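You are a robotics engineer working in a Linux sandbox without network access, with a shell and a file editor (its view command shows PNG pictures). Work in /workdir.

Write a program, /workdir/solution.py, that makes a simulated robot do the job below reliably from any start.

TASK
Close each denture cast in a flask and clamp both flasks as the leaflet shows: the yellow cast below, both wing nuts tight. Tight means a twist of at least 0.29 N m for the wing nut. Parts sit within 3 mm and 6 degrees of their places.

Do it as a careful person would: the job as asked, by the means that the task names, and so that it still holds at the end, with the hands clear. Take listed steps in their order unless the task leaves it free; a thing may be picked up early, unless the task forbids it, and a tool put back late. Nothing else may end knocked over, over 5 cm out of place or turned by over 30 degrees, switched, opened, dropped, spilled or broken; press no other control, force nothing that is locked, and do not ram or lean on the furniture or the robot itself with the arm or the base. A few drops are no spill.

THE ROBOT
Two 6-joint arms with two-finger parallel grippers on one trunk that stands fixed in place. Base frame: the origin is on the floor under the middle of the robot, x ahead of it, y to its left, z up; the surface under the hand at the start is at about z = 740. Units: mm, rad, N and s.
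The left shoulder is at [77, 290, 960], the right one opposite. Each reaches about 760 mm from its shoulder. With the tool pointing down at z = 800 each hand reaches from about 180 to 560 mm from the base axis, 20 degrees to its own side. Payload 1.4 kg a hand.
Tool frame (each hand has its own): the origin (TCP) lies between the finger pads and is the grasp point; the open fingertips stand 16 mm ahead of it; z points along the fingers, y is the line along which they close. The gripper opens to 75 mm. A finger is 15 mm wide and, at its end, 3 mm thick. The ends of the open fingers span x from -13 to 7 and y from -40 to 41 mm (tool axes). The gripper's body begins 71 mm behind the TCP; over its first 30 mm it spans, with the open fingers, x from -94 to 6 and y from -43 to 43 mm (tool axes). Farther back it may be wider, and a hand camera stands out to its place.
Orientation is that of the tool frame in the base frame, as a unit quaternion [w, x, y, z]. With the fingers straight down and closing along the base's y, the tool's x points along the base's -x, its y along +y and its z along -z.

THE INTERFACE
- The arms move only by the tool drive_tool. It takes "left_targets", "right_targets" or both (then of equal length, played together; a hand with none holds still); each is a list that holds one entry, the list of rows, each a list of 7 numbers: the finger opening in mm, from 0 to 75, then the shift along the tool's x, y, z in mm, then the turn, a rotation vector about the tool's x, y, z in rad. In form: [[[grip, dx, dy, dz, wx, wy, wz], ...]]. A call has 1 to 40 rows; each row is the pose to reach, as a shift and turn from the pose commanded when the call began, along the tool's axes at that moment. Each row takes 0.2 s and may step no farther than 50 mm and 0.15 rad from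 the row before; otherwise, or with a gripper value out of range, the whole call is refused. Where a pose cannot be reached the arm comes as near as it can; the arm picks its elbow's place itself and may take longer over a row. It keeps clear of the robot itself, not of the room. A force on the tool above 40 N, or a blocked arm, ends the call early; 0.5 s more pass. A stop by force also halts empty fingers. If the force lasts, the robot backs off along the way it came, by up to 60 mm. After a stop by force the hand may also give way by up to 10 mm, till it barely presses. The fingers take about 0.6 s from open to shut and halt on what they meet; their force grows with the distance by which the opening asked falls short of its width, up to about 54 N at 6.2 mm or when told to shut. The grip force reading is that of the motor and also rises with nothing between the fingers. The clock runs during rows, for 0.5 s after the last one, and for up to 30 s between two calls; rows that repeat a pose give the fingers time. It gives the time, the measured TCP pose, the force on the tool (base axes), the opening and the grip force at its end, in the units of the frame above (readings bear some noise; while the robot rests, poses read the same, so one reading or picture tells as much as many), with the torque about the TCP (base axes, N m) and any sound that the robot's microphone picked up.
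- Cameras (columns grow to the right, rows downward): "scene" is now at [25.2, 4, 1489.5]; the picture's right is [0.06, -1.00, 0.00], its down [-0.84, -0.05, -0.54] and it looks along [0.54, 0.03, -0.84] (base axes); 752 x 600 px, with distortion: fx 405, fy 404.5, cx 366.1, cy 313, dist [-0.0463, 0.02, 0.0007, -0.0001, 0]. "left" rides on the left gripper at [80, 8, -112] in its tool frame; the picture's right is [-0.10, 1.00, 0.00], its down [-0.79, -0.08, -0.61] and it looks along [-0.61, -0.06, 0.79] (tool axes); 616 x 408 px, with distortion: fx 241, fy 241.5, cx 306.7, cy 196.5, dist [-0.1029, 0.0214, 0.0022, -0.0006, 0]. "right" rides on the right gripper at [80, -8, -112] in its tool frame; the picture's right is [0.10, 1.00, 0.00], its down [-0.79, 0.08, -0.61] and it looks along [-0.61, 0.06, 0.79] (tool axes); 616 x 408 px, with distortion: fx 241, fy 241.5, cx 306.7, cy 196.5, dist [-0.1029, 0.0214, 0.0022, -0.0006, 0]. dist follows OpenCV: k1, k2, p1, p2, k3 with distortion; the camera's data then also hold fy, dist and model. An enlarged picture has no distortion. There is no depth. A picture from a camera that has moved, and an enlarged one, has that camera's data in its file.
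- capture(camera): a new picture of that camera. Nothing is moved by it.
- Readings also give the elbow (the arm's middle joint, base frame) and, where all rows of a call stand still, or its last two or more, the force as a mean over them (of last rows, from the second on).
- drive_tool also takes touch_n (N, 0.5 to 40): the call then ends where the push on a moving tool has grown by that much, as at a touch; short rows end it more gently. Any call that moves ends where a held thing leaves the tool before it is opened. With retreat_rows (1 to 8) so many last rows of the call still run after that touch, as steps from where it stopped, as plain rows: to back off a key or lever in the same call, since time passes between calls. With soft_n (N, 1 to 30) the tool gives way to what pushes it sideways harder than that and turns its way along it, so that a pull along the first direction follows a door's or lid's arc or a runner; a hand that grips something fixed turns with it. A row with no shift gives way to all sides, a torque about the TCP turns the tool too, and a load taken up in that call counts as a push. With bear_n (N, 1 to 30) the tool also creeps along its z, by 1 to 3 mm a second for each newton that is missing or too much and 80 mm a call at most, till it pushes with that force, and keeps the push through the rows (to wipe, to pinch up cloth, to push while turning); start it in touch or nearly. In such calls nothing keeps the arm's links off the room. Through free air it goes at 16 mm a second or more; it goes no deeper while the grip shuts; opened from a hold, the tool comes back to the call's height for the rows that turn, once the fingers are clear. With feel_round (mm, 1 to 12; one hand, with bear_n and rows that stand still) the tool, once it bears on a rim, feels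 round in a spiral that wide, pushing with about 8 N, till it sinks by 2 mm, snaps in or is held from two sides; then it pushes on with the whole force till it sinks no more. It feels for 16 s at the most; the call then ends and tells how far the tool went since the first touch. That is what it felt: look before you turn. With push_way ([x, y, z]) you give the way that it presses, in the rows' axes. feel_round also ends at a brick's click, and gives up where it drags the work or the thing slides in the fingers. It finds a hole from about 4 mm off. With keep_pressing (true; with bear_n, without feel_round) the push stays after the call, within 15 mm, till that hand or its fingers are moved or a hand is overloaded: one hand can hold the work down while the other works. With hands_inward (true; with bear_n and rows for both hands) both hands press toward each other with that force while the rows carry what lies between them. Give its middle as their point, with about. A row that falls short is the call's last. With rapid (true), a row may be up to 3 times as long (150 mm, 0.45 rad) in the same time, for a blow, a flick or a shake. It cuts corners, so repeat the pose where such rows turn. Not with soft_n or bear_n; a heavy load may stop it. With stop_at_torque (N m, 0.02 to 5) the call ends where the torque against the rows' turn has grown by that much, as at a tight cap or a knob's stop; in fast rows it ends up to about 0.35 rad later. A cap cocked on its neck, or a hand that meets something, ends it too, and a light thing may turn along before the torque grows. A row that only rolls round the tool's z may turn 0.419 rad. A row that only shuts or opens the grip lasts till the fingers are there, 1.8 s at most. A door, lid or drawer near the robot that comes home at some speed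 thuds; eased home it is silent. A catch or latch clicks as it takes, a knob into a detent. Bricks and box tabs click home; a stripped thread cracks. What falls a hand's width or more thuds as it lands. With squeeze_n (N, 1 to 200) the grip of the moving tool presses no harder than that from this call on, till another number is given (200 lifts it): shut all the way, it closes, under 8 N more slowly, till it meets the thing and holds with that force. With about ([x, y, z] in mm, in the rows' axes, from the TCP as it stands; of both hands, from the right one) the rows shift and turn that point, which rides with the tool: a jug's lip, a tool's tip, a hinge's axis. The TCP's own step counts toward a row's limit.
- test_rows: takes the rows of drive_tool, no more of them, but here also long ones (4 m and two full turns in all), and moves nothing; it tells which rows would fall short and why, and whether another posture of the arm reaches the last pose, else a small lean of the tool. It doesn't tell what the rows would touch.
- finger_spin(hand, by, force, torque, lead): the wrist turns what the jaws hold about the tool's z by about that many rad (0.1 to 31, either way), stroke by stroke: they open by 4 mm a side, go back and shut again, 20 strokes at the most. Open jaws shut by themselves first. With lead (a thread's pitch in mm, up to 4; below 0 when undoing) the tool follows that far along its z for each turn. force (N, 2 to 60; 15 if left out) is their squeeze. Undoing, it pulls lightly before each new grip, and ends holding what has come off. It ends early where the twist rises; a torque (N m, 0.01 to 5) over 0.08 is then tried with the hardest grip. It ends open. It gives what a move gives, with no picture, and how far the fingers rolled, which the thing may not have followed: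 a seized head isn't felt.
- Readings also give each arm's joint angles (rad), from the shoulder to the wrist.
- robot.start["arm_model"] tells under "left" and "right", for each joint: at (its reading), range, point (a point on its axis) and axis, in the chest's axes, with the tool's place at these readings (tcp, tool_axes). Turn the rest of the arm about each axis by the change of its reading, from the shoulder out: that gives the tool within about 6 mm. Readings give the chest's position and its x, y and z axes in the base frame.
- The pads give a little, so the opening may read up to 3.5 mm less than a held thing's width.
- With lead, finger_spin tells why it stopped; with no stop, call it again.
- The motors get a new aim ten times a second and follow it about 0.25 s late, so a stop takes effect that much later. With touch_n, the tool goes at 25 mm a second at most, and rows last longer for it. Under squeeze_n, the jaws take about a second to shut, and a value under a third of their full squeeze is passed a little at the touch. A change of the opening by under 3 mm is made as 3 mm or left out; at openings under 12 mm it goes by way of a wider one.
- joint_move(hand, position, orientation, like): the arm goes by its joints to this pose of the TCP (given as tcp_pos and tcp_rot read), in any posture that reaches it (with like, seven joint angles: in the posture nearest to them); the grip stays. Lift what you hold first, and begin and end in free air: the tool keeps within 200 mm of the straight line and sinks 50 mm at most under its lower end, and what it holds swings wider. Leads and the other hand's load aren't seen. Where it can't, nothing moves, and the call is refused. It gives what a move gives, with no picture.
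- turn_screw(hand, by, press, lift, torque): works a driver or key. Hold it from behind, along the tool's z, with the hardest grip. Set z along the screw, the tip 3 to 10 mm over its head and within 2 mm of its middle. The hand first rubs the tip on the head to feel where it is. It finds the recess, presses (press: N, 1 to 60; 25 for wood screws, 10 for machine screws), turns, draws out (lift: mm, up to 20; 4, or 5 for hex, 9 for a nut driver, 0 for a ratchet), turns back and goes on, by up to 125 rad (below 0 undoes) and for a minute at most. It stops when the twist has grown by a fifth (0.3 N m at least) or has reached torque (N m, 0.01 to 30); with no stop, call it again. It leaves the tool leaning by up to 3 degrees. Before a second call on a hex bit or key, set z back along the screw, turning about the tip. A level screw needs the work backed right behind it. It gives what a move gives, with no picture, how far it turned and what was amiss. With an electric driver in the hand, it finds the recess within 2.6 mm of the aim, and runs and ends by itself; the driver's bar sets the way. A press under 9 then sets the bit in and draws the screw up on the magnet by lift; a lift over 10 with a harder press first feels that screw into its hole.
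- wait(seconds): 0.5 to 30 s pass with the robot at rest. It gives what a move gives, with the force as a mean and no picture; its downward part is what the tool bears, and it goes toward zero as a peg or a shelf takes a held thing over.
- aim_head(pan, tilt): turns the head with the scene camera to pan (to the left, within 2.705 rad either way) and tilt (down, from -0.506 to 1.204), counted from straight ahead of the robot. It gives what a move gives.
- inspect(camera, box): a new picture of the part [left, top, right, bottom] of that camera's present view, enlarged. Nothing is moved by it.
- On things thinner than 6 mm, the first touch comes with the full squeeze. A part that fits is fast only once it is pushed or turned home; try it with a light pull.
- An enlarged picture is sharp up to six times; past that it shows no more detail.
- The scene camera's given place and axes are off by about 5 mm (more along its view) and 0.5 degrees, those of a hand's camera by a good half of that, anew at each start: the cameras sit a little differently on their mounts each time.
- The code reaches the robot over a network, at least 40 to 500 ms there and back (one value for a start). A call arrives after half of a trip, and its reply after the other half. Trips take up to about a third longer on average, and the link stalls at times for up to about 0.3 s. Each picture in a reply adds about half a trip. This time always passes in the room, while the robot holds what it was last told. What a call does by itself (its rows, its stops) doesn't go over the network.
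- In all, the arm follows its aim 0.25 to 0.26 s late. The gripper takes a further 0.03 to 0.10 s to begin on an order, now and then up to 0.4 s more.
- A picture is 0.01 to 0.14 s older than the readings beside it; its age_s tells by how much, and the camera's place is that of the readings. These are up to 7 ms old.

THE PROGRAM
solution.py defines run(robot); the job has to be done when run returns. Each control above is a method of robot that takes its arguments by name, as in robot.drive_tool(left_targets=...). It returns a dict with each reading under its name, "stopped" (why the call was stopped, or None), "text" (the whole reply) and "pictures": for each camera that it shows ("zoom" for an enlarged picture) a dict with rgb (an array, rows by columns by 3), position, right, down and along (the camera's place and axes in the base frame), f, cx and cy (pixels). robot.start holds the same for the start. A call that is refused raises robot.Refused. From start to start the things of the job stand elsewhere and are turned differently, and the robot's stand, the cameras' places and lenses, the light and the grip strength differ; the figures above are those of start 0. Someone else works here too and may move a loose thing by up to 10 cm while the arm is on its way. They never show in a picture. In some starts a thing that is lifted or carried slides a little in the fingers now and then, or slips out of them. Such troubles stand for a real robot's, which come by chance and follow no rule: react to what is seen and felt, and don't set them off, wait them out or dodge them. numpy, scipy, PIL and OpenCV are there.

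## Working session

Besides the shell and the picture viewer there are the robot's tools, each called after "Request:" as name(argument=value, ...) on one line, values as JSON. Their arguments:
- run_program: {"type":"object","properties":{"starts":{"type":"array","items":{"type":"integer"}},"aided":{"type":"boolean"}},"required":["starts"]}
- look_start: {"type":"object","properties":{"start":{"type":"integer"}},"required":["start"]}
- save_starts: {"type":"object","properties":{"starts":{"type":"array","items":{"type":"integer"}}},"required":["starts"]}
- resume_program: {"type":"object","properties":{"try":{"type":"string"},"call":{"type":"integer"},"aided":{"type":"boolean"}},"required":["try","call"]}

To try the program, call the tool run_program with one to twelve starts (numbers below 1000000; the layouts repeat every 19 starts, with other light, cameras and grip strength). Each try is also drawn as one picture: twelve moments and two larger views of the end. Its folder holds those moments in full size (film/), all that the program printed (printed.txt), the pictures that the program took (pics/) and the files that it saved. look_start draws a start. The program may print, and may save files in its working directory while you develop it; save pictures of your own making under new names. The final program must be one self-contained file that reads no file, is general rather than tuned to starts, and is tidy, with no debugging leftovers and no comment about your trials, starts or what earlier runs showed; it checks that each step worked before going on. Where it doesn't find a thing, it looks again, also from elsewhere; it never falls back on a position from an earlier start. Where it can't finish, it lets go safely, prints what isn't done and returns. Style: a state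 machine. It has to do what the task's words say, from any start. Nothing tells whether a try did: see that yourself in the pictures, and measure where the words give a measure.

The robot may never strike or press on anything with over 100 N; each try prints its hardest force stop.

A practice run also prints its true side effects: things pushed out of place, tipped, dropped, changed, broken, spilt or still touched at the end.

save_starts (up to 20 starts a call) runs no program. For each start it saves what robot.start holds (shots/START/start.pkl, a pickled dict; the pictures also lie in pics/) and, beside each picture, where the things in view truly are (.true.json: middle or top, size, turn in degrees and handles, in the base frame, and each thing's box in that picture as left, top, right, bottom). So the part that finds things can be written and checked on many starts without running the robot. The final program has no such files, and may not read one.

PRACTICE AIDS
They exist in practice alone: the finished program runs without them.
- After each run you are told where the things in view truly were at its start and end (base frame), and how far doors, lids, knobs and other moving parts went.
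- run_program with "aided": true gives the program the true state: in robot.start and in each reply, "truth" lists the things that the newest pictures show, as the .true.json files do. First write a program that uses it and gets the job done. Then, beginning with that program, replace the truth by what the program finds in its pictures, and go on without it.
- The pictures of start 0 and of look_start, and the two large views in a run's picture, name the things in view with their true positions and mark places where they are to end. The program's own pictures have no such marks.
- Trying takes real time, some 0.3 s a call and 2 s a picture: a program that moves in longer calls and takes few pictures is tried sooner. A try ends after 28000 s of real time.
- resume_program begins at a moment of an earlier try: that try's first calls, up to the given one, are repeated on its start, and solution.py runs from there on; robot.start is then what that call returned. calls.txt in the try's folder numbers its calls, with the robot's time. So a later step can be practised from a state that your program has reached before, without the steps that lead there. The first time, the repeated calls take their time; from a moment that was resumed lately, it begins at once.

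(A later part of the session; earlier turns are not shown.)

Request:
run_program(starts=[0,1,3,4,5,8,12,13], aided=true)

```text
start 0: the program ran to its end; ended at 2869 s after 1557 calls; force stops 0; side effects: none; picture: runs/027_start0/film.png
truly, at the start (base frame, mm): flask clamp middle [520.0, -22.0, 838.0], turned -52.0 degrees; flask bottom middle [315.0, 178.0, 753.0], turned -91.0 degrees; yellow denture cast middle [320.0, -368.0, 753.0], turned 177.0 degrees; flask ring middle [391.0, 390.0, 756.0], turned -94.0 degrees; flask lid middle [381.0, -210.0, 745.0], turned -53.0 degrees; flask bottom middle [520.0, 171.0, 753.0], turned 175.0 degrees; blue denture cast middle [420.0, -334.0, 753.0], turned 154.0 degrees; flask ring middle [554.0, 322.0, 756.0], turned 8.0 degrees; flask lid middle [578.0, -247.0, 745.0], turned 116.0 degrees; pressure plate middle [319.0, -7.0, 745.0], turned -76.0 degrees; red yoke middle [589.0, -383.0, 746.0], turned -33.0 degrees; green spring middle [653.0, 77.0, 755.0], turned -118.0 degrees; green spring middle [652.0, 147.0, 755.0], turned 157.0 degrees; wing nut middle [537.0, 427.0, 751.0], turned 130.0 degrees
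truly, at the end (base frame, mm): flask clamp middle [352.0, -6.0, 838.0], turned -93.0 degrees; flask bottom middle [350.0, -7.0, 767.0], turned -93.0 degrees; flask ring middle [351.0, -7.0, 851.0], turned -93.0 degrees; flask lid middle [349.0, -7.0, 807.0], turned -93.0 degrees; flask bottom middle [351.0, -6.0, 826.0], turned -93.0 degrees; flask ring middle [349.0, -7.0, 792.0], turned -93.0 degrees; flask lid middle [350.0, -7.0, 866.0], turned -93.0 degrees; pressure plate middle [351.0, -6.0, 877.0], turned -94.0 degrees; red yoke middle [352.0, -7.0, 917.0], turned 86.0 degrees; green spring middle [347.0, -74.0, 896.0], turned -71.0 degrees; green spring middle [355.0, 62.0, 896.0], turned 20.0 degrees; wing nut middle [356.0, 62.0, 935.0], turned 95.0 degrees; wing nut middle [348.0, -74.0, 935.0], turned -180.0 degrees; green cast middle [338.0, -850.0, 753.0], turned -84.0 degrees
take: the bottom is not where it was
take: the bottom is not well in the hand
take: the fingers did not get round the bottom
put_on: the plate or its seat does not show
wind: the nut does not show on its post
wind: the nut does not show on its post
wind: the nut does not show on its post
wind: the nut does not show on its post
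wind: the nut does not show on its post
wind: stopped in row 8 (left hand): the torque grew by the amount asked; the commanded pose is now the measured one
wind: the nut does not show on its post
wind: the nut does not show on its post
wind: the nut does not show on its post
wind: the nut does not show on its post
wind: the nut does not show on its post
wind: the nut does not show on its post
Both flasks are clamped and both wing nuts are tight.

start 1: the program ran to its end; ended at 731 s after 479 calls; force stops 0; side effects: none; picture: runs/027_start1/film.png
truly, at the start (base frame, mm): flask clamp middle [468.0, 33.0, 838.0], turned -97.0 degrees; flask bottom middle [387.0, 243.0, 753.0], turned 5.0 degrees; yellow denture cast middle [320.0, -372.0, 753.0], turned 60.0 degrees; flask ring middle [348.0, 399.0, 756.0], turned 8.0 degrees; flask lid middle [295.0, -189.0, 745.0], turned -33.0 degrees; flask bottom middle [627.0, 468.0, 753.0], turned 67.0 degrees; blue denture cast middle [477.0, -353.0, 753.0], turned 115.0 degrees; flask ring middle [513.0, 285.0, 756.0], turned 12.0 degrees; flask lid middle [479.0, -137.0, 745.0], turned 79.0 degrees; pressure plate middle [310.0, 9.0, 745.0], turned -90.0 degrees; red yoke middle [598.0, -134.0, 746.0], turned -82.0 degrees; green spring middle [578.0, 165.0, 755.0], turned 145.0 degrees; green spring middle [599.0, 106.0, 755.0], turned -172.0 degrees; wing nut middle [498.0, 181.0, 751.0], turned -112.0 degrees; wing nut middle [468.0, 414.0, 751.0], turned 41.0 degrees
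truly, at the end (base frame, mm): flask clamp middle [352.0, 4.0, 838.0], turned -93.0 degrees; flask bottom middle [350.0, 5.0, 767.0], turned -93.0 degrees; yellow denture cast middle [337.0, -373.0, 753.0], turned 53.0 degrees; flask ring middle [348.0, 399.0, 756.0], turned 8.0 degrees; flask lid middle [295.0, -189.0, 745.0], turned -33.0 degrees; flask bottom middle [627.0, 468.0, 753.0], turned 67.0 degrees; blue denture cast middle [477.0, -353.0, 753.0], turned 115.0 degrees; flask ring middle [513.0, 285.0, 756.0], turned 12.0 degrees; flask lid middle [479.0, -137.0, 745.0], turned 79.0 degrees; pressure plate middle [422.0, -257.0, 745.0], turned -180.0 degrees; red yoke middle [598.0, -134.0, 746.0], turned -82.0 degrees; green spring middle [578.0, 165.0, 755.0], turned 145.0 degrees; green spring middle [599.0, 106.0, 755.0], turned -172.0 degrees; wing nut middle [498.0, 181.0, 751.0], turned -112.0 degrees; wing nut middle [468.0, 414.0, 751.0], turned 41.0 degrees; green cast middle [339.0, -850.0, 753.0], turned -84.0 degrees
take: the yellow cast is not well in the hand
take: the yellow cast is not well in the hand
take: the yellow cast is not well in the hand
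take: the yellow cast is not well in the hand
take: the yellow cast is not well in the hand
take: the yellow cast is not well in the hand
take: the yellow cast is not well in the hand
take: the yellow cast is not well in the hand
take: the yellow cast is not well in the hand
take: the yellow cast is not well in the hand
take: the yellow cast is not well in the hand
take: the yellow cast is not well in the hand
take: the yellow cast is not well in the hand
take: the yellow cast is not well in the hand
take: the yellow cast is not well in the hand
take: the yellow cast is not well in the hand
take: the yellow cast is not well in the hand
take: the yellow cast is not well in the hand
take: the yellow cast is not well in the hand
take: the yellow cast is not well in the hand
take: the yellow cast is not well in the hand
take: the yellow cast is not well in the hand
take: the yellow cast is not well in the hand
take: the yellow cast is not well in the hand
take: the yellow cast is not well in the hand
take: the yellow cast is not well in the hand
take: the yellow cast is not well in the hand
take: the yellow cast is not well in the hand
take: the yellow cast is not well in the hand
take: the yellow cast is not well in the hand
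take: the yellow cast is not well in the hand
Not done: the yellow cast is not on; the ring is not on; the lid is not on; the bottom is not on; the blue cast is not on; the ring is not on; the lid is not on; the plate is not on; the spring is not on; the spring is not on; the yoke is not on; the nut is not on; the nut is not on

start 3: the program ran to its end; ended at 748 s after 493 calls; force stops 0; side effects: none; picture: runs/027_start3/film.png
truly, at the start (base frame, mm): flask clamp middle [481.0, -113.0, 838.0], turned -72.0 degrees; flask bottom middle [281.0, 140.0, 753.0], turned 59.0 degrees; yellow denture cast middle [343.0, -356.0, 753.0], turned 83.0 degrees; flask ring middle [540.0, 414.0, 756.0], turned 155.0 degrees; flask lid middle [308.0, -225.0, 745.0], turned -138.0 degrees; flask bottom middle [408.0, 78.0, 753.0], turned -95.0 degrees; blue denture cast middle [433.0, -455.0, 753.0], turned -65.0 degrees; flask ring middle [577.0, 240.0, 756.0], turned -98.0 degrees; flask lid middle [526.0, -289.0, 745.0], turned -84.0 degrees; pressure plate middle [301.0, -36.0, 745.0], turned -82.0 degrees; red yoke middle [575.0, -443.0, 746.0], turned -170.0 degrees; green spring middle [388.0, 224.0, 755.0], turned 17.0 degrees; green spring middle [346.0, 248.0, 755.0], turned 6.0 degrees; wing nut middle [545.0, 65.0, 751.0], turned 18.0 degrees; wing nut middle [341.0, 348.0, 751.0], turned -93.0 degrees; leaflet middle [696.0, -134.0, 873.0], turned -93.0 degrees
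truly, at the end (base frame, mm): flask clamp middle [357.0, -25.0, 838.0], turned -91.0 degrees; flask bottom middle [281.0, 140.0, 753.0], turned 59.0 degrees; yellow denture cast middle [355.0, -354.0, 753.0], turned 82.0 degrees; flask ring middle [540.0, 414.0, 756.0], turned 155.0 degrees; flask lid middle [308.0, -225.0, 745.0], turned -138.0 degrees; flask bottom middle [355.0, -24.0, 767.0], turned -91.0 degrees; blue denture cast middle [433.0, -455.0, 753.0], turned -65.0 degrees; flask ring middle [577.0, 240.0, 756.0], turned -98.0 degrees; flask lid middle [526.0, -289.0, 745.0], turned -84.0 degrees; pressure plate middle [485.0, 165.0, 745.0], turned -52.0 degrees; red yoke middle [575.0, -443.0, 746.0], turned -170.0 degrees; green spring middle [388.0, 224.0, 755.0], turned 17.0 degrees; green spring middle [346.0, 248.0, 755.0], turned 6.0 degrees; wing nut middle [545.0, 65.0, 751.0], turned 18.0 degrees; wing nut middle [341.0, 348.0, 751.0], turned -93.0 degrees
take: the yellow cast is not well in the hand
take: the yellow cast is not well in the hand
take: the yellow cast is not well in the hand
take: the yellow cast is not well in the hand
take: the yellow cast is not well in the hand
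take: the yellow cast is not well in the hand
take: the yellow cast is not well in the hand
take: the yellow cast is not well in the hand
take: the yellow cast is not well in the hand
take: the yellow cast is not well in the hand
take: the yellow cast is not well in the hand
take: the yellow cast is not well in the hand
take: the yellow cast is not well in the hand
take: the yellow cast is not well in the hand
take: the yellow cast is not well in the hand
take: the yellow cast is not well in the hand
take: the yellow cast is not well in the hand
take: the yellow cast is not well in the hand
take: the yellow cast is not well in the hand
take: the yellow cast is not well in the hand
take: the yellow cast is not well in the hand
take: the yellow cast is not well in the hand
take: the yellow cast is not well in the hand
take: the yellow cast is not well in the hand
take: the yellow cast is not well in the hand
take: the yellow cast is not well in the hand
take: the yellow cast is not well in the hand
take: the yellow cast is not well in the hand
take: the yellow cast is not well in the hand
take: the yellow cast is not well in the hand
take: the yellow cast is not well in the hand
Not done: the yellow cast is not on; the ring is not on; the lid is not on; the bottom is not on; the blue cast is not on; the ring is not on; the lid is not on; the plate is not on; the spring is not on; the spring is not on; the yoke is not on; the nut is not on; the nut is not on

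start 4: the program ran to its end; ended at 610 s after 344 calls; force stops 1, the hardest at 40 N; side effects: none; picture: runs/027_start4/film.png
truly, at the start (base frame, mm): flask clamp middle [481.0, -187.0, 838.0], turned 15.0 degrees; flask bottom middle [351.0, 29.0, 753.0], turned -91.0 degrees; yellow denture cast middle [321.0, -511.0, 753.0], turned 9.0 degrees; flask ring middle [323.0, 194.0, 756.0], turned -15.0 degrees; flask lid middle [352.0, -397.0, 745.0], turned -104.0 degrees; flask bottom middle [519.0, 31.0, 753.0], turned -157.0 degrees; blue denture cast middle [506.0, -518.0, 753.0], turned 105.0 degrees; flask ring middle [466.0, 181.0, 756.0], turned -15.0 degrees; flask lid middle [493.0, -363.0, 745.0], turned 173.0 degrees; pressure plate middle [323.0, -199.0, 745.0], turned -76.0 degrees; red yoke middle [611.0, -382.0, 746.0], turned -69.0 degrees; green spring middle [561.0, 216.0, 755.0], turned -80.0 degrees; green spring middle [442.0, -54.0, 755.0], turned -177.0 degrees; wing nut middle [624.0, -35.0, 751.0], turned -118.0 degrees; wing nut middle [618.0, 230.0, 751.0], turned -40.0 degrees
truly, at the end (base frame, mm): flask clamp middle [468.0, -123.0, 838.0], turned -13.0 degrees; flask bottom middle [387.0, 305.0, 753.0], turned -61.0 degrees; yellow denture cast middle [321.0, -511.0, 753.0], turned 9.0 degrees; flask ring middle [323.0, 194.0, 756.0], turned -15.0 degrees; flask lid middle [352.0, -397.0, 745.0], turned -104.0 degrees; flask bottom middle [519.0, 31.0, 753.0], turned -157.0 degrees; blue denture cast middle [506.0, -518.0, 753.0], turned 105.0 degrees; flask ring middle [466.0, 181.0, 756.0], turned -15.0 degrees; flask lid middle [493.0, -363.0, 745.0], turned 173.0 degrees; pressure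 plate middle [420.0, -504.0, 745.0], turned 74.0 degrees; red yoke middle [611.0, -382.0, 746.0], turned -69.0 degrees; green spring middle [561.0, 216.0, 755.0], turned -80.0 degrees; green spring middle [446.0, -292.0, 755.0], turned 153.0 degrees; wing nut middle [624.0, -35.0, 751.0], turned -118.0 degrees; wing nut middle [618.0, 230.0, 751.0], turned -40.0 degrees
take: the plate is not where it was
pull: stopped in row 22 (left hand): the held thing left the tool; the commanded pose is now the measured one
pull: the hands did not get hold of the posts
pull: the hands did not get hold of the posts
pull: stopped in row 6 (left hand): the force on the tool passed its limit at 40 N (the readings are from after the stop); the commanded pose is now the measured one
pull: the hands did not get hold of the posts
pull: the clamp does not show
pull: the clamp does not show
pull: the clamp does not show
pull: the clamp does not show
pull: stopped in row 4 (left hand): the held thing left the tool; the commanded pose is now the measured one
pull: the hands did not get hold of the posts
pull: the hands did not get hold of the posts
pull: the hands did not get hold of the posts
pull: the hands did not get hold of the posts
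pull: the hands did not get hold of the posts
pull: the hands did not get hold of the posts
pull: the hands did not get hold of the posts
pull: the hands did not get hold of the posts
pull: the hands did not get hold of the posts
pull: the hands did not get hold of the posts
pull: the hands did not get hold of the posts
pull: the hands did not get hold of the posts
pull: the hands did not get hold of the posts
pull: the hands did not get hold of the posts
pull: the hands did not get hold of the posts
pull: the hands did not get hold of the posts
pull: the hands did not get hold of the posts
pull: the hands did not get hold of the posts
pull: the hands did not get hold of the posts
pull: the hands did not get hold of the posts
Not done: the bottom is not on; the yellow cast is not on; the ring is not on; the lid is not on; the bottom is not on; the blue cast is not on; the ring is not on; the lid is not on; the plate is not on; the spring is not on; the spring is not on; the yoke is not on; the nut is not on; the nut is not on

start 5: the program ran to its end; ended at 230 s after 142 calls; force stops 0; side effects: none; picture: runs/027_start5/film.png
truly, at the start (base frame, mm): flask clamp middle [536.0, -149.0, 838.0], turned 3.0 degrees; flask bottom middle [455.0, 353.0, 753.0], turned -87.0 degrees; yellow denture cast middle [353.0, -383.0, 753.0], turned -9.0 degrees; flask ring middle [380.0, 186.0, 756.0], turned 72.0 degrees; flask lid middle [333.0, -255.0, 745.0], turned -115.0 degrees; flask bottom middle [541.0, 108.0, 753.0], turned -65.0 degrees; blue denture cast middle [478.0, -451.0, 753.0], turned -159.0 degrees; flask ring middle [673.0, 288.0, 756.0], turned -13.0 degrees; flask lid middle [489.0, -290.0, 745.0], turned 13.0 degrees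; pressure plate middle [324.0, -57.0, 745.0], turned 102.0 degrees; red yoke middle [616.0, -483.0, 746.0], turned -126.0 degrees; green spring middle [721.0, 108.0, 755.0], turned 60.0 degrees; green spring middle [462.0, 1.0, 755.0], turned 11.0 degrees; wing nut middle [488.0, 207.0, 751.0], turned -164.0 degrees; wing nut middle [541.0, -43.0, 751.0], turned 60.0 degrees
truly, at the end (base frame, mm): flask clamp middle [593.0, 4.0, 838.0], turned 94.0 degrees; flask bottom middle [455.0, 353.0, 753.0], turned -87.0 degrees; yellow denture cast middle [353.0, -383.0, 753.0], turned -9.0 degrees; flask ring middle [380.0, 186.0, 756.0], turned 72.0 degrees; flask lid middle [333.0, -255.0, 745.0], turned -115.0 degrees; flask bottom middle [540.0, 133.0, 753.0], turned -63.0 degrees; blue denture cast middle [478.0, -451.0, 753.0], turned -159.0 degrees; flask ring middle [673.0, 288.0, 756.0], turned -13.0 degrees; flask lid middle [489.0, -290.0, 745.0], turned 13.0 degrees; pressure plate middle [351.0, 335.0, 745.0], turned 132.0 degrees; red yoke middle [616.0, -483.0, 746.0], turned -126.0 degrees; green spring middle [721.0, 108.0, 755.0], turned 60.0 degrees; green spring middle [473.0, 155.0, 755.0], turned 98.0 degrees; wing nut middle [488.0, 207.0, 751.0], turned -164.0 degrees; wing nut middle [472.0, 69.0, 751.0], turned 90.0 degrees
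pull: stopped in row 24 (left hand): the held thing left the tool; the commanded pose is now the measured one
pull: the clamp does not show
pull: the clamp does not show
pull: the clamp does not show
pull: the clamp does not show
pull: the clamp does not show
pull: the clamp does not show
pull: the clamp does not show
pull: the clamp does not show
pull: the clamp does not show
pull: the clamp does not show
pull: the clamp does not show
pull: the clamp does not show
pull: the clamp does not show
pull: the clamp does not show
pull: the clamp does not show
pull: the clamp does not show
pull: the clamp does not show
pull: the clamp does not show
pull: the clamp does not show
pull: the clamp does not show
pull: the clamp does not show
pull: the clamp does not show
pull: the clamp does not show
pull: the clamp does not show
pull: the clamp does not show
pull: the clamp does not show
pull: the clamp does not show
pull: the clamp does not show
pull: the clamp does not show
pull: the clamp does not show
Not done: the bottom is not on; the yellow cast is not on; the ring is not on; the lid is not on; the bottom is not on; the blue cast is not on; the ring is not on; the lid is not on; the plate is not on; the spring is not on; the spring is not on; the yoke is not on; the nut is not on; the nut is not on

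start 8: the program ran to its end; ended at 327 s after 195 calls; force stops 0; side effects: none; picture: runs/027_start8/film.png
truly, at the start (base frame, mm): flask clamp middle [503.0, -32.0, 838.0], turned -93.0 degrees; flask bottom middle [399.0, 130.0, 753.0], turned -90.0 degrees; yellow denture cast middle [382.0, -403.0, 753.0], turned 140.0 degrees; flask ring middle [405.0, 345.0, 756.0], turned 77.0 degrees; flask lid middle [394.0, -248.0, 745.0], turned -170.0 degrees; flask bottom middle [517.0, 145.0, 753.0], turned 178.0 degrees; blue denture cast middle [596.0, -384.0, 753.0], turned -14.0 degrees; flask ring middle [569.0, 266.0, 756.0], turned 97.0 degrees; flask lid middle [519.0, -254.0, 745.0], turned 85.0 degrees; pressure plate middle [365.0, -75.0, 745.0], turned -99.0 degrees; red yoke middle [630.0, -233.0, 746.0], turned -105.0 degrees; green spring middle [624.0, -22.0, 755.0], turned 103.0 degrees; green spring middle [330.0, 54.0, 755.0], turned 91.0 degrees; wing nut middle [453.0, 247.0, 751.0], turned 8.0 degrees; wing nut middle [667.0, 310.0, 751.0], turned 73.0 degrees
truly, at the end (base frame, mm): flask clamp middle [367.0, -4.0, 838.0], turned -91.0 degrees; flask bottom middle [382.0, 115.0, 762.0], turned -38.0 degrees; yellow denture cast middle [382.0, -403.0, 753.0], turned 140.0 degrees; flask ring middle [405.0, 345.0, 756.0], turned 77.0 degrees; flask lid middle [394.0, -248.0, 745.0], turned -170.0 degrees; flask bottom middle [489.0, 258.0, 775.0], turned 108.0 degrees; blue denture cast middle [596.0, -384.0, 753.0], turned -14.0 degrees; flask ring middle [569.0, 266.0, 756.0], turned 97.0 degrees; flask lid middle [519.0, -254.0, 745.0], turned 85.0 degrees; pressure plate middle [482.0, -410.0,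 745.0], turned 111.0 degrees; red yoke middle [630.0, -233.0, 746.0], turned -105.0 degrees; green spring middle [624.0, -22.0, 755.0], turned 103.0 degrees; green spring middle [394.0, 219.0, 755.0], turned 121.0 degrees; wing nut middle [448.0, 247.0, 758.0], turned 17.0 degrees; wing nut middle [667.0, 310.0, 751.0], turned 73.0 degrees
put_on: stopped in row 23 (left hand): the held thing left the tool; the commanded pose is now the measured one
the bottom has slipped out of the hand
set_down: stopped in row 19 (left hand): the held thing left the tool; the commanded pose is now the measured one
the bottom has slipped out of the hand
no bottom is within reach
no bottom is within reach
no bottom is within reach
Not done: the bottom is not on; the yellow cast is not on; the ring is not on; the lid is not on; the bottom is not on; the blue cast is not on; the ring is not on; the lid is not on; the plate is not on; the spring is not on; the spring is not on; the yoke is not on; the nut is not on; the nut is not on

start 12: the program ran to its end; ended at 990 s after 535 calls; force stops 0; side effects: none; picture: runs/027_start12/film.png
truly, at the start (base frame, mm): flask clamp middle [468.0, 8.0, 838.0], turned -86.0 degrees; flask bottom middle [364.0, 176.0, 753.0], turned -173.0 degrees; yellow denture cast middle [426.0, -371.0, 753.0], turned 131.0 degrees; flask ring middle [330.0, 394.0, 756.0], turned 173.0 degrees; flask lid middle [359.0, -169.0, 745.0], turned -95.0 degrees; flask bottom middle [587.0, 210.0, 753.0], turned -96.0 degrees; blue denture cast middle [483.0, -203.0, 753.0], turned 141.0 degrees; flask ring middle [718.0, 305.0, 756.0], turned 141.0 degrees; flask lid middle [599.0, -11.0, 745.0], turned -95.0 degrees; pressure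 plate middle [303.0, 3.0, 745.0], turned 93.0 degrees; red yoke middle [595.0, -231.0, 746.0], turned -71.0 degrees; green spring middle [301.0, 261.0, 755.0], turned 174.0 degrees; green spring middle [415.0, 406.0, 755.0], turned -113.0 degrees; wing nut middle [510.0, 403.0, 751.0], turned -54.0 degrees; wing nut middle [603.0, 315.0, 751.0], turned 123.0 degrees
truly, at the end (base frame, mm): flask clamp middle [352.0, -1.0, 838.0], turned -92.0 degrees; flask bottom middle [350.0, 0.0, 767.0], turned -92.0 degrees; yellow denture cast middle [350.0, 0.0, 773.0], turned -92.0 degrees; flask ring middle [350.0, 0.0, 792.0], turned -92.0 degrees; flask lid middle [350.0, 0.0, 807.0], turned -92.0 degrees; flask bottom middle [350.0, -1.0, 826.0], turned -92.0 degrees; blue denture cast middle [551.0, -106.0, 753.0], turned 150.0 degrees; flask ring middle [718.0, 305.0, 756.0], turned 141.0 degrees; flask lid middle [599.0, -11.0, 745.0], turned -95.0 degrees; pressure plate middle [450.0, 218.0, 745.0], turned 123.0 degrees; red yoke middle [596.0, -231.0, 746.0], turned -72.0 degrees; green spring middle [301.0, 261.0, 755.0], turned 174.0 degrees; green spring middle [415.0, 406.0, 755.0], turned -113.0 degrees; wing nut middle [510.0, 403.0, 751.0], turned -54.0 degrees; wing nut middle [603.0, 315.0, 751.0], turned 123.0 degrees; green cast middle [338.0, -850.0, 753.0], turned -84.0 degrees
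take: the blue cast is not well in the hand
take: the blue cast is not well in the hand
take: the blue cast is not well in the hand
take: the blue cast is not well in the hand
take: the fingers did not get round the blue cast
take: the blue cast is not well in the hand
take: the blue cast is not well in the hand
take: the blue cast is not well in the hand
take: the blue cast is not well in the hand
take: the fingers did not get round the blue cast
take: the blue cast is not well in the hand
take: the fingers did not get round the blue cast
take: the blue cast is not well in the hand
take: the blue cast is not well in the hand
take: the blue cast is not well in the hand
take: the blue cast is not well in the hand
take: the blue cast is not well in the hand
take: the blue cast is not well in the hand
take: the fingers did not get round the blue cast
take: the fingers did not get round the blue cast
take: the blue cast is not well in the hand
take: the blue cast is not well in the hand
take: the blue cast is not well in the hand
take: the blue cast is not well in the hand
take: the blue cast is not well in the hand
take: the blue cast is not well in the hand
take: the blue cast is not well in the hand
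take: the blue cast is not well in the hand
take: the fingers did not get round the blue cast
take: the blue cast is not well in the hand
take: the fingers did not get round the blue cast
Not done: the blue cast is not on; the ring is not on; the lid is not on; the plate is not on; the spring is not on; the spring is not on; the yoke is not on; the nut is not on; the nut is not on

start 13: the program ran to its end; ended at 359 s after 200 calls; force stops 1, the hardest at 40 N; side effects: none; picture: runs/027_start13/film.png
truly, at the start (base frame, mm): flask clamp middle [553.0, -92.0, 838.0], turned -10.0 degrees; flask bottom middle [393.0, 138.0, 753.0], turned -73.0 degrees; yellow denture cast middle [444.0, -307.0, 753.0], turned 62.0 degrees; flask ring middle [387.0, 264.0, 756.0], turned -87.0 degrees; flask lid middle [387.0, -191.0, 745.0], turned -82.0 degrees; flask bottom middle [635.0, 315.0, 753.0], turned -88.0 degrees; blue denture cast middle [500.0, -441.0, 753.0], turned -15.0 degrees; flask ring middle [515.0, 405.0, 756.0], turned 95.0 degrees; flask lid middle [622.0, -429.0, 745.0], turned 28.0 degrees; pressure plate middle [378.0, -35.0, 745.0], turned -102.0 degrees; red yoke middle [682.0, -330.0, 746.0], turned -176.0 degrees; green spring middle [426.0, 398.0, 755.0], turned 30.0 degrees; green spring middle [502.0, 239.0, 755.0], turned 133.0 degrees; wing nut middle [756.0, 293.0, 751.0], turned 5.0 degrees; wing nut middle [501.0, 34.0, 751.0], turned 4.0 degrees
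truly, at the end (base frame, mm): flask clamp middle [479.0, -163.0, 838.0], turned -14.0 degrees; flask bottom middle [503.0, 158.0, 753.0], turned -103.0 degrees; yellow denture cast middle [444.0, -307.0, 753.0], turned 62.0 degrees; flask ring middle [387.0, 264.0, 756.0], turned -87.0 degrees; flask lid middle [533.0, -296.0, 745.0], turned -93.0 degrees; flask bottom middle [635.0, 315.0, 753.0], turned -88.0 degrees; blue denture cast middle [500.0, -441.0, 753.0], turned -15.0 degrees; flask ring middle [515.0, 405.0, 756.0], turned 95.0 degrees; flask lid middle [622.0, -429.0, 745.0], turned 28.0 degrees; pressure plate middle [377.0, -406.0, 745.0], turned 108.0 degrees; red yoke middle [682.0, -330.0, 746.0], turned -176.0 degrees; green spring middle [426.0, 398.0, 755.0], turned 30.0 degrees; green spring middle [502.0, 239.0, 755.0], turned 133.0 degrees; wing nut middle [756.0, 293.0, 751.0], turned 5.0 degrees; wing nut middle [382.0, 162.0, 751.0], turned 4.0 degrees
pull: stopped in row 24 (left hand): the held thing left the tool; the commanded pose is now the measured one
pull: stopped in row 12 (left hand): the force on the tool passed its limit at 40 N (the readings are from after the stop); the commanded pose is now the measured one
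pull: the clamp does not show
pull: the clamp does not show
pull: the clamp does not show
pull: the clamp does not show
pull: the clamp does not show
pull: the clamp does not show
pull: the clamp does not show
pull: the clamp does not show
pull: the clamp does not show
pull: the clamp does not show
pull: the clamp does not show
pull: the clamp does not show
pull: the clamp does not show
pull: the clamp does not show
pull: the clamp does not show
pull: the clamp does not show
pull: the clamp does not show
pull: the clamp does not show
pull: the clamp does not show
pull: the clamp does not show
pull: the clamp does not show
pull: the clamp does not show
pull: the clamp does not show
pull: the clamp does not show
pull: the clamp does not show
pull: the clamp does not show
pull: the clamp does not show
pull: the clamp does not show
pull: the clamp does not show
Not done: the bottom is not on; the yellow cast is not on; the ring is not on; the lid is not on; the bottom is not on; the blue cast is not on; the ring is not on; the lid is not on; the plate is not on; the spring is not on; the spring is not on; the yoke is not on; the nut is not on; the nut is not on
```

```bash
cd /workdir; ls; ls dev; wc -l dev/{geo,mdl,parts,vis,arm,room,see,eyes,plan,act,job}.py; cat lg.sh; tail -3 /tmp/mon.txt
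```

```text
__pycache__
dev
lg.sh
m1.png
m2.png
pics
runs
shots
solution.py
start0
tab.py
K.pkl
P.json
R.pkl
act.py
arm.py
bak
both.sh
build.sh
cache.pkl
cache.py
ck.py
dbg.py
e1.py
e2.py
e3.py
e4.py
e5.py
e6.py
e7.py
e8.py
ed.py
eyes.py
ffit.py
fit2.py
fitgeo.py
geo.py
job.py
kerr.py
kerr2.py
kin0.py
kin1.py
lay.py
mdl.py
mk.sh
mon.sh
mont.py
o1.txt
o2.txt
par.py
parts.py
parts_old.txt
plan.py
plot.py
room.py
see.py
show.py
t1.py
t10.py
t11.py
t12.py
t13.py
t14.py
t15.py
t16.py
t17.py
t18.py
t19.py
t2.py
t20.py
t21.py
t22.py
t23.py
t24.py
t25.py
t26.py
t27.py
t3.py
t4.py
t5.py
t6.py
t7.py
t8.py
t9.py
v.py
vis.py
x1.py
   104 dev/geo.py
   148 dev/mdl.py
   103 dev/parts.py
   299 dev/vis.py
   284 dev/arm.py
   148 dev/room.py
   166 dev/see.py
   213 dev/eyes.py
   303 dev/plan.py
   439 dev/act.py
   228 dev/job.py
  2435 total
#!/bin/bash
# lg.sh run [pattern to drop]
grep -v "  shot\|locate . w1 f[0-9]* share 0.[5-9]\|held s1 share 0.[6-9]\|^.\{5,10\} clamp \|STATE choose${2:+\|$2}" /workdir/runs/$1/log.txt | sed 's/np.float64//g; s/array//g; s/robot time/t/; s/  */ /g; s/\[ /[/g' | cut -c1-190; tail -n 8 /workdir/runs/$1/printed.txttail: cannot open '/tmp/mon.txt' for reading: No such file or directory
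```

```bash
cd /workdir/dev; cat job.py
```

```text
from act import *
# ---------------------------------------------------------------- the job

MOST_STATES, MOST_TROUBLES = 400, 30


class Job:
    """The state machine: each state does its work and returns the next state, or None at the end."""

    def __init__(self, robot):
        self.hands = Hands(robot)
        self.bench, self.eyes, self.arms = self.hands.bench, self.hands.eyes, self.hands.arms
        self.move, self.drag, self.screws = None, None, []
        self.troubles, self.pulls, self.attempts, self.surveys, self.turned = 0, 0, 0, 0, 0.0

    def run(self):
        state = self.begin
        state = resumed(self) or state  #DBG
        for count in itertools.count():
            if checkpoint(self, state): return  #DBG
            try:
                state = state()
            except Exception as trouble:
                print(f'{state.__name__}: {trouble}')
                log('TROUBLE', repr(trouble)); blame(trouble)  #DBG
                self.troubles += 1
                state = None if state == self.finish else self.finish if state == self.give_up else self.recover
            if not state:
                return self.report()
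            if (self.troubles > MOST_TROUBLES or count > MOST_STATES) and state != self.finish:
                state = self.give_up

    def begin(self):
        for arm in self.arms:
            self.eyes.calibrate(arm)
        self.hands.drive.follow({arm: swing(arm, arm.q, PARKED[arm.side]) for arm in self.arms})
        return self.survey

    def survey(self):
        self.hands.park(*self.arms)
        for turn in (0, -0.3, 0.3):
            self.eyes.survey(turn)
            if not self.bench.missing():
                break
        self.surveys += 1
        return self.choose

    def choose(self):
        bench = self.bench
        if not bench.clamp:
            return self.look_again('the clamp is not to be found')
        if self.slack():
            return self.wind
        if len(bench.clamp.riders) == len(STEPS):
            return self.finish
        log('clamp', bench.clamp.T[:2, 3], math.degrees(yaw_of(bench.clamp.T)), 'reach', post_reach(bench.clamp.T))  #DBG
        kind, self.attempts = STEPS[len(bench.clamp.riders)][0], 0
        far = not bench.clamp.riders and self.pulls < 3 and post_reach(bench.clamp.T) > 398 + 8 * self.pulls
        self.drag = far and plan_drag(bench, self.arms)
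        self.move = self.drag and clearing_move(bench, self.arms, self.drag)
        if self.drag and not self.move:
            return self.pull
        self.move = self.move or next_move(bench, self.arms)
        m = self.move  #DBG
        log('MOVE', m and (m.part.kind, m.arm.name, round(m.cost, 1), 'p', round(math.degrees(m.grasp.pitch)), m.part.T[:2, 3].round(), m.to_seat or m.goal[:2, 3].round()))  #DBG
        if self.move:
            return self.take
        rakes = (plan_rake(bench, self.arms, part) for part in bench.loose if part.kind == kind and part.T[2, 3] < TABLE + 10)
        self.move = next(filter(None, rakes), None)
        log('RAKE', self.move and (self.move.way, self.move.pitch, self.move.length))  #DBG
        return self.rake if self.move else self.look_again(f'no {kind} is within reach')

    def look_again(self, reason):
        print(reason)
        return self.survey if self.surveys < 3 else self.give_up

    def rake(self):
        self.hands.rake(self.move)
        self.surveys = 0
        return self.survey

    def pull(self):
        self.hands.pull(self.drag)
        self.pulls, self.surveys = self.pulls + 1, 0
        return self.survey

    def take(self):
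        self.surveys = 0
        self.hands.take(self.move)
        return self.put_on if self.move.to_seat else self.set_down

    def set_down(self):
        self.hands.set_down(self.move)
        return self.survey if self.bench.missing() else self.choose

    def put_on(self):
        self.hands.put_on(self.move)
        return self.thread if self.move.part.kind == 'nut' else self.leave

    def leave(self):
        self.hands.leave(self.move)
        return self.check

    def check(self):
        self.hands.check(self.move)
        return self.choose

    def thread(self):
        self.screws.insert(0, self.hands.start_thread(self.move))
        return self.wind

    def wanted_twist(self):
        return TIGHT if len(self.screws) == len(POSTS) else SNUG

    def slack(self):
        return [screw for screw in self.screws if screw.twist < self.wanted_twist()]

    def wind(self):
        """One stroke.  A nut that was tightened may have eased the other, so that is tried again."""
        screw = self.slack()[0]
        self.turned += self.hands.wind(screw, self.wanted_twist())
        if screw in self.slack():
            return self.wind
        for other in self.screws:
            if other is not screw and self.turned > rad(25):
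                other.twist = min(other.twist, NEARLY_TIGHT)
        self.turned = 0.0
        self.hands.rise(screw.arm, 32)
        return self.choose

    def recover(self):
        hands, move = self.hands, self.move
        for arm in self.arms:
            if not arm.held:
                hands.free(arm)
            elif arm.opening < max(move.grasp.width - 12, 1.5):
                print(f'the {arm.held.kind} has slipped out of the hand')
                part = hands.let_go(arm, move.grasp.opening)
                if move.to_seat and norm(part.T[:2, 3] - move.goal[:2, 3]) < 30:
                    self.bench.loose.append(part)
                    hands.rise(arm, 20)
                    return self.check
            else:
                self.attempts += 1
                if move.to_seat:
                    hands.lift_off(move)
                return self.put_on if move.to_seat and self.attempts < 3 else self.put_aside
        return self.survey if self.bench.missing() else self.choose

    def put_aside(self):
        move, bench = self.move, self.bench
        for self.move in relay(bench, move.part, [move], [], bench.cloud(), around(bench.clamp, 45)):
            return self.set_down
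        raise Trouble(f'no free place for the {move.part.kind}')

    def give_up(self):
        for arm in self.arms:
            if arm.held:
                if self.move.to_seat:
                    self.hands.lift_off(self.move)
                self.put_aside()()
        return self.finish

    def finish(self):
        for arm in self.arms:
            if arm.held:
                self.hands.lower_away(arm)
            self.hands.free(arm)
        self.hands.park(*self.arms)

    def report(self):
        left = [f'the {kind} is not on' for kind, _, _ in STEPS[len(self.bench.stack[1:]):]]
        left += ['a wing nut is not tight' for screw in self.screws if screw.twist < NEARLY_TIGHT or screw.height() > 3]
        print('Not done: ' + '; '.join(left) if left else 'Both flasks are clamped and both wing nuts are tight.')


def run(robot):
    robot = Proxy(robot)  #DBG
    if config().get('resume'):  #DBG
        job = Job.__new__(Job); job.eyes = Eyes.__new__(Eyes); job.eyes.robot = robot  #DBG
        return job.run()  #DBG
    Job(robot).run()


class Proxy:  #DBG
    def __init__(s, r): s.r = r; s.start = r.start; s.Refused = r.Refused; s.config = config()  #DBG
    def __getattr__(s, n):  #DBG
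        def call(**k):  #DBG
            overtime()  #DBG
            r = getattr(s.r, n)(**k); DBG['calls'] = DBG.get('calls', 0) + 1  #DBG
            t = r.get('truth'); DBG['time'] = r.get('time', DBG.get('time'))  #DBG
            if t is not None: DBG['truth'] = t['things'] if isinstance(t, dict) else t  #DBG
            if r.get('stopped'): log('STOPPED', r['text'][:400])  #DBG
            return r  #DBG
        return call  #DBG
def blame(t):  #DBG
    import traceback  #DBG
    if not isinstance(t, (Trouble, Stopped)): log('BUG', traceback.format_exc())  #DBG
def overtime():  #DBG
    import time  #DBG
    if time.time() - DBG.setdefault('t0', time.time()) > config().get('cap', 3000): log('OVERTIME'); raise SystemExit('overtime')  #DBG
def config():  #DBG
    return DBG.setdefault('config', CONFIG)  #DBG
def pickler():  #DBG
    import pickle  #DBG
    class P(pickle.Pickler):  #DBG
        def persistent_id(s, o):  #DBG
            if isinstance(o, Proxy): return ('robot', 0)  #DBG
            if isinstance(o, type) and globals().get(o.__name__) is o and o.__module__ == Job.__module__: return ('class', o.__name__)  #DBG
            if isinstance(o, Shape): return ('shape', [k for k in SHAPES if SHAPES[k] is o][0])  #DBG
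    return P  #DBG
def checkpoint(job, state):  #DBG
    log('STATE', state.__name__, 'robot time', DBG.get('time'))  #DBG
    with open(f'ck{DBG.get("calls", 0)}_{state.__name__}.pkl', 'wb') as f:  #DBG
        free = job.bench.free  #DBG
        job.bench.free = free if free is None else np.minimum(free, 255).astype(np.uint8)  #DBG
        for lens in job.eyes.lenses.values(): lens['rgb'] = np.zeros(lens['rgb'].shape[:2] + (0,))  #DBG
        pickler()(f).dump((job.__dict__, state.__name__, DBG.get('calls', 0)))  #DBG
    return config().get('until') and config()['until'](job, state.__name__)  #DBG
def resumed(job):  #DBG
    import pickle  #DBG
    if not config().get('resume'): return None  #DBG
    robot = job.eyes.robot  #DBG
    class U(pickle.Unpickler):  #DBG
        def persistent_load(s, p): return robot if p[0] == 'robot' else globals()[p[1]] if p[0] == 'class' else SHAPES[p[1]]  #DBG
    d, name, DBG['calls'] = U(open(config()['resume'], 'rb')).load()  #DBG
    job.__dict__.update(d); job.troubles = 0; [job.__dict__.setdefault(k, v) for k, v in dict(screws=[], attempts=0, surveys=0, turned=0.0).items()]; config().get('fix', lambda j: 0)(job)  #DBG
    return getattr(job, config().get('state', name))  #DBG
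```

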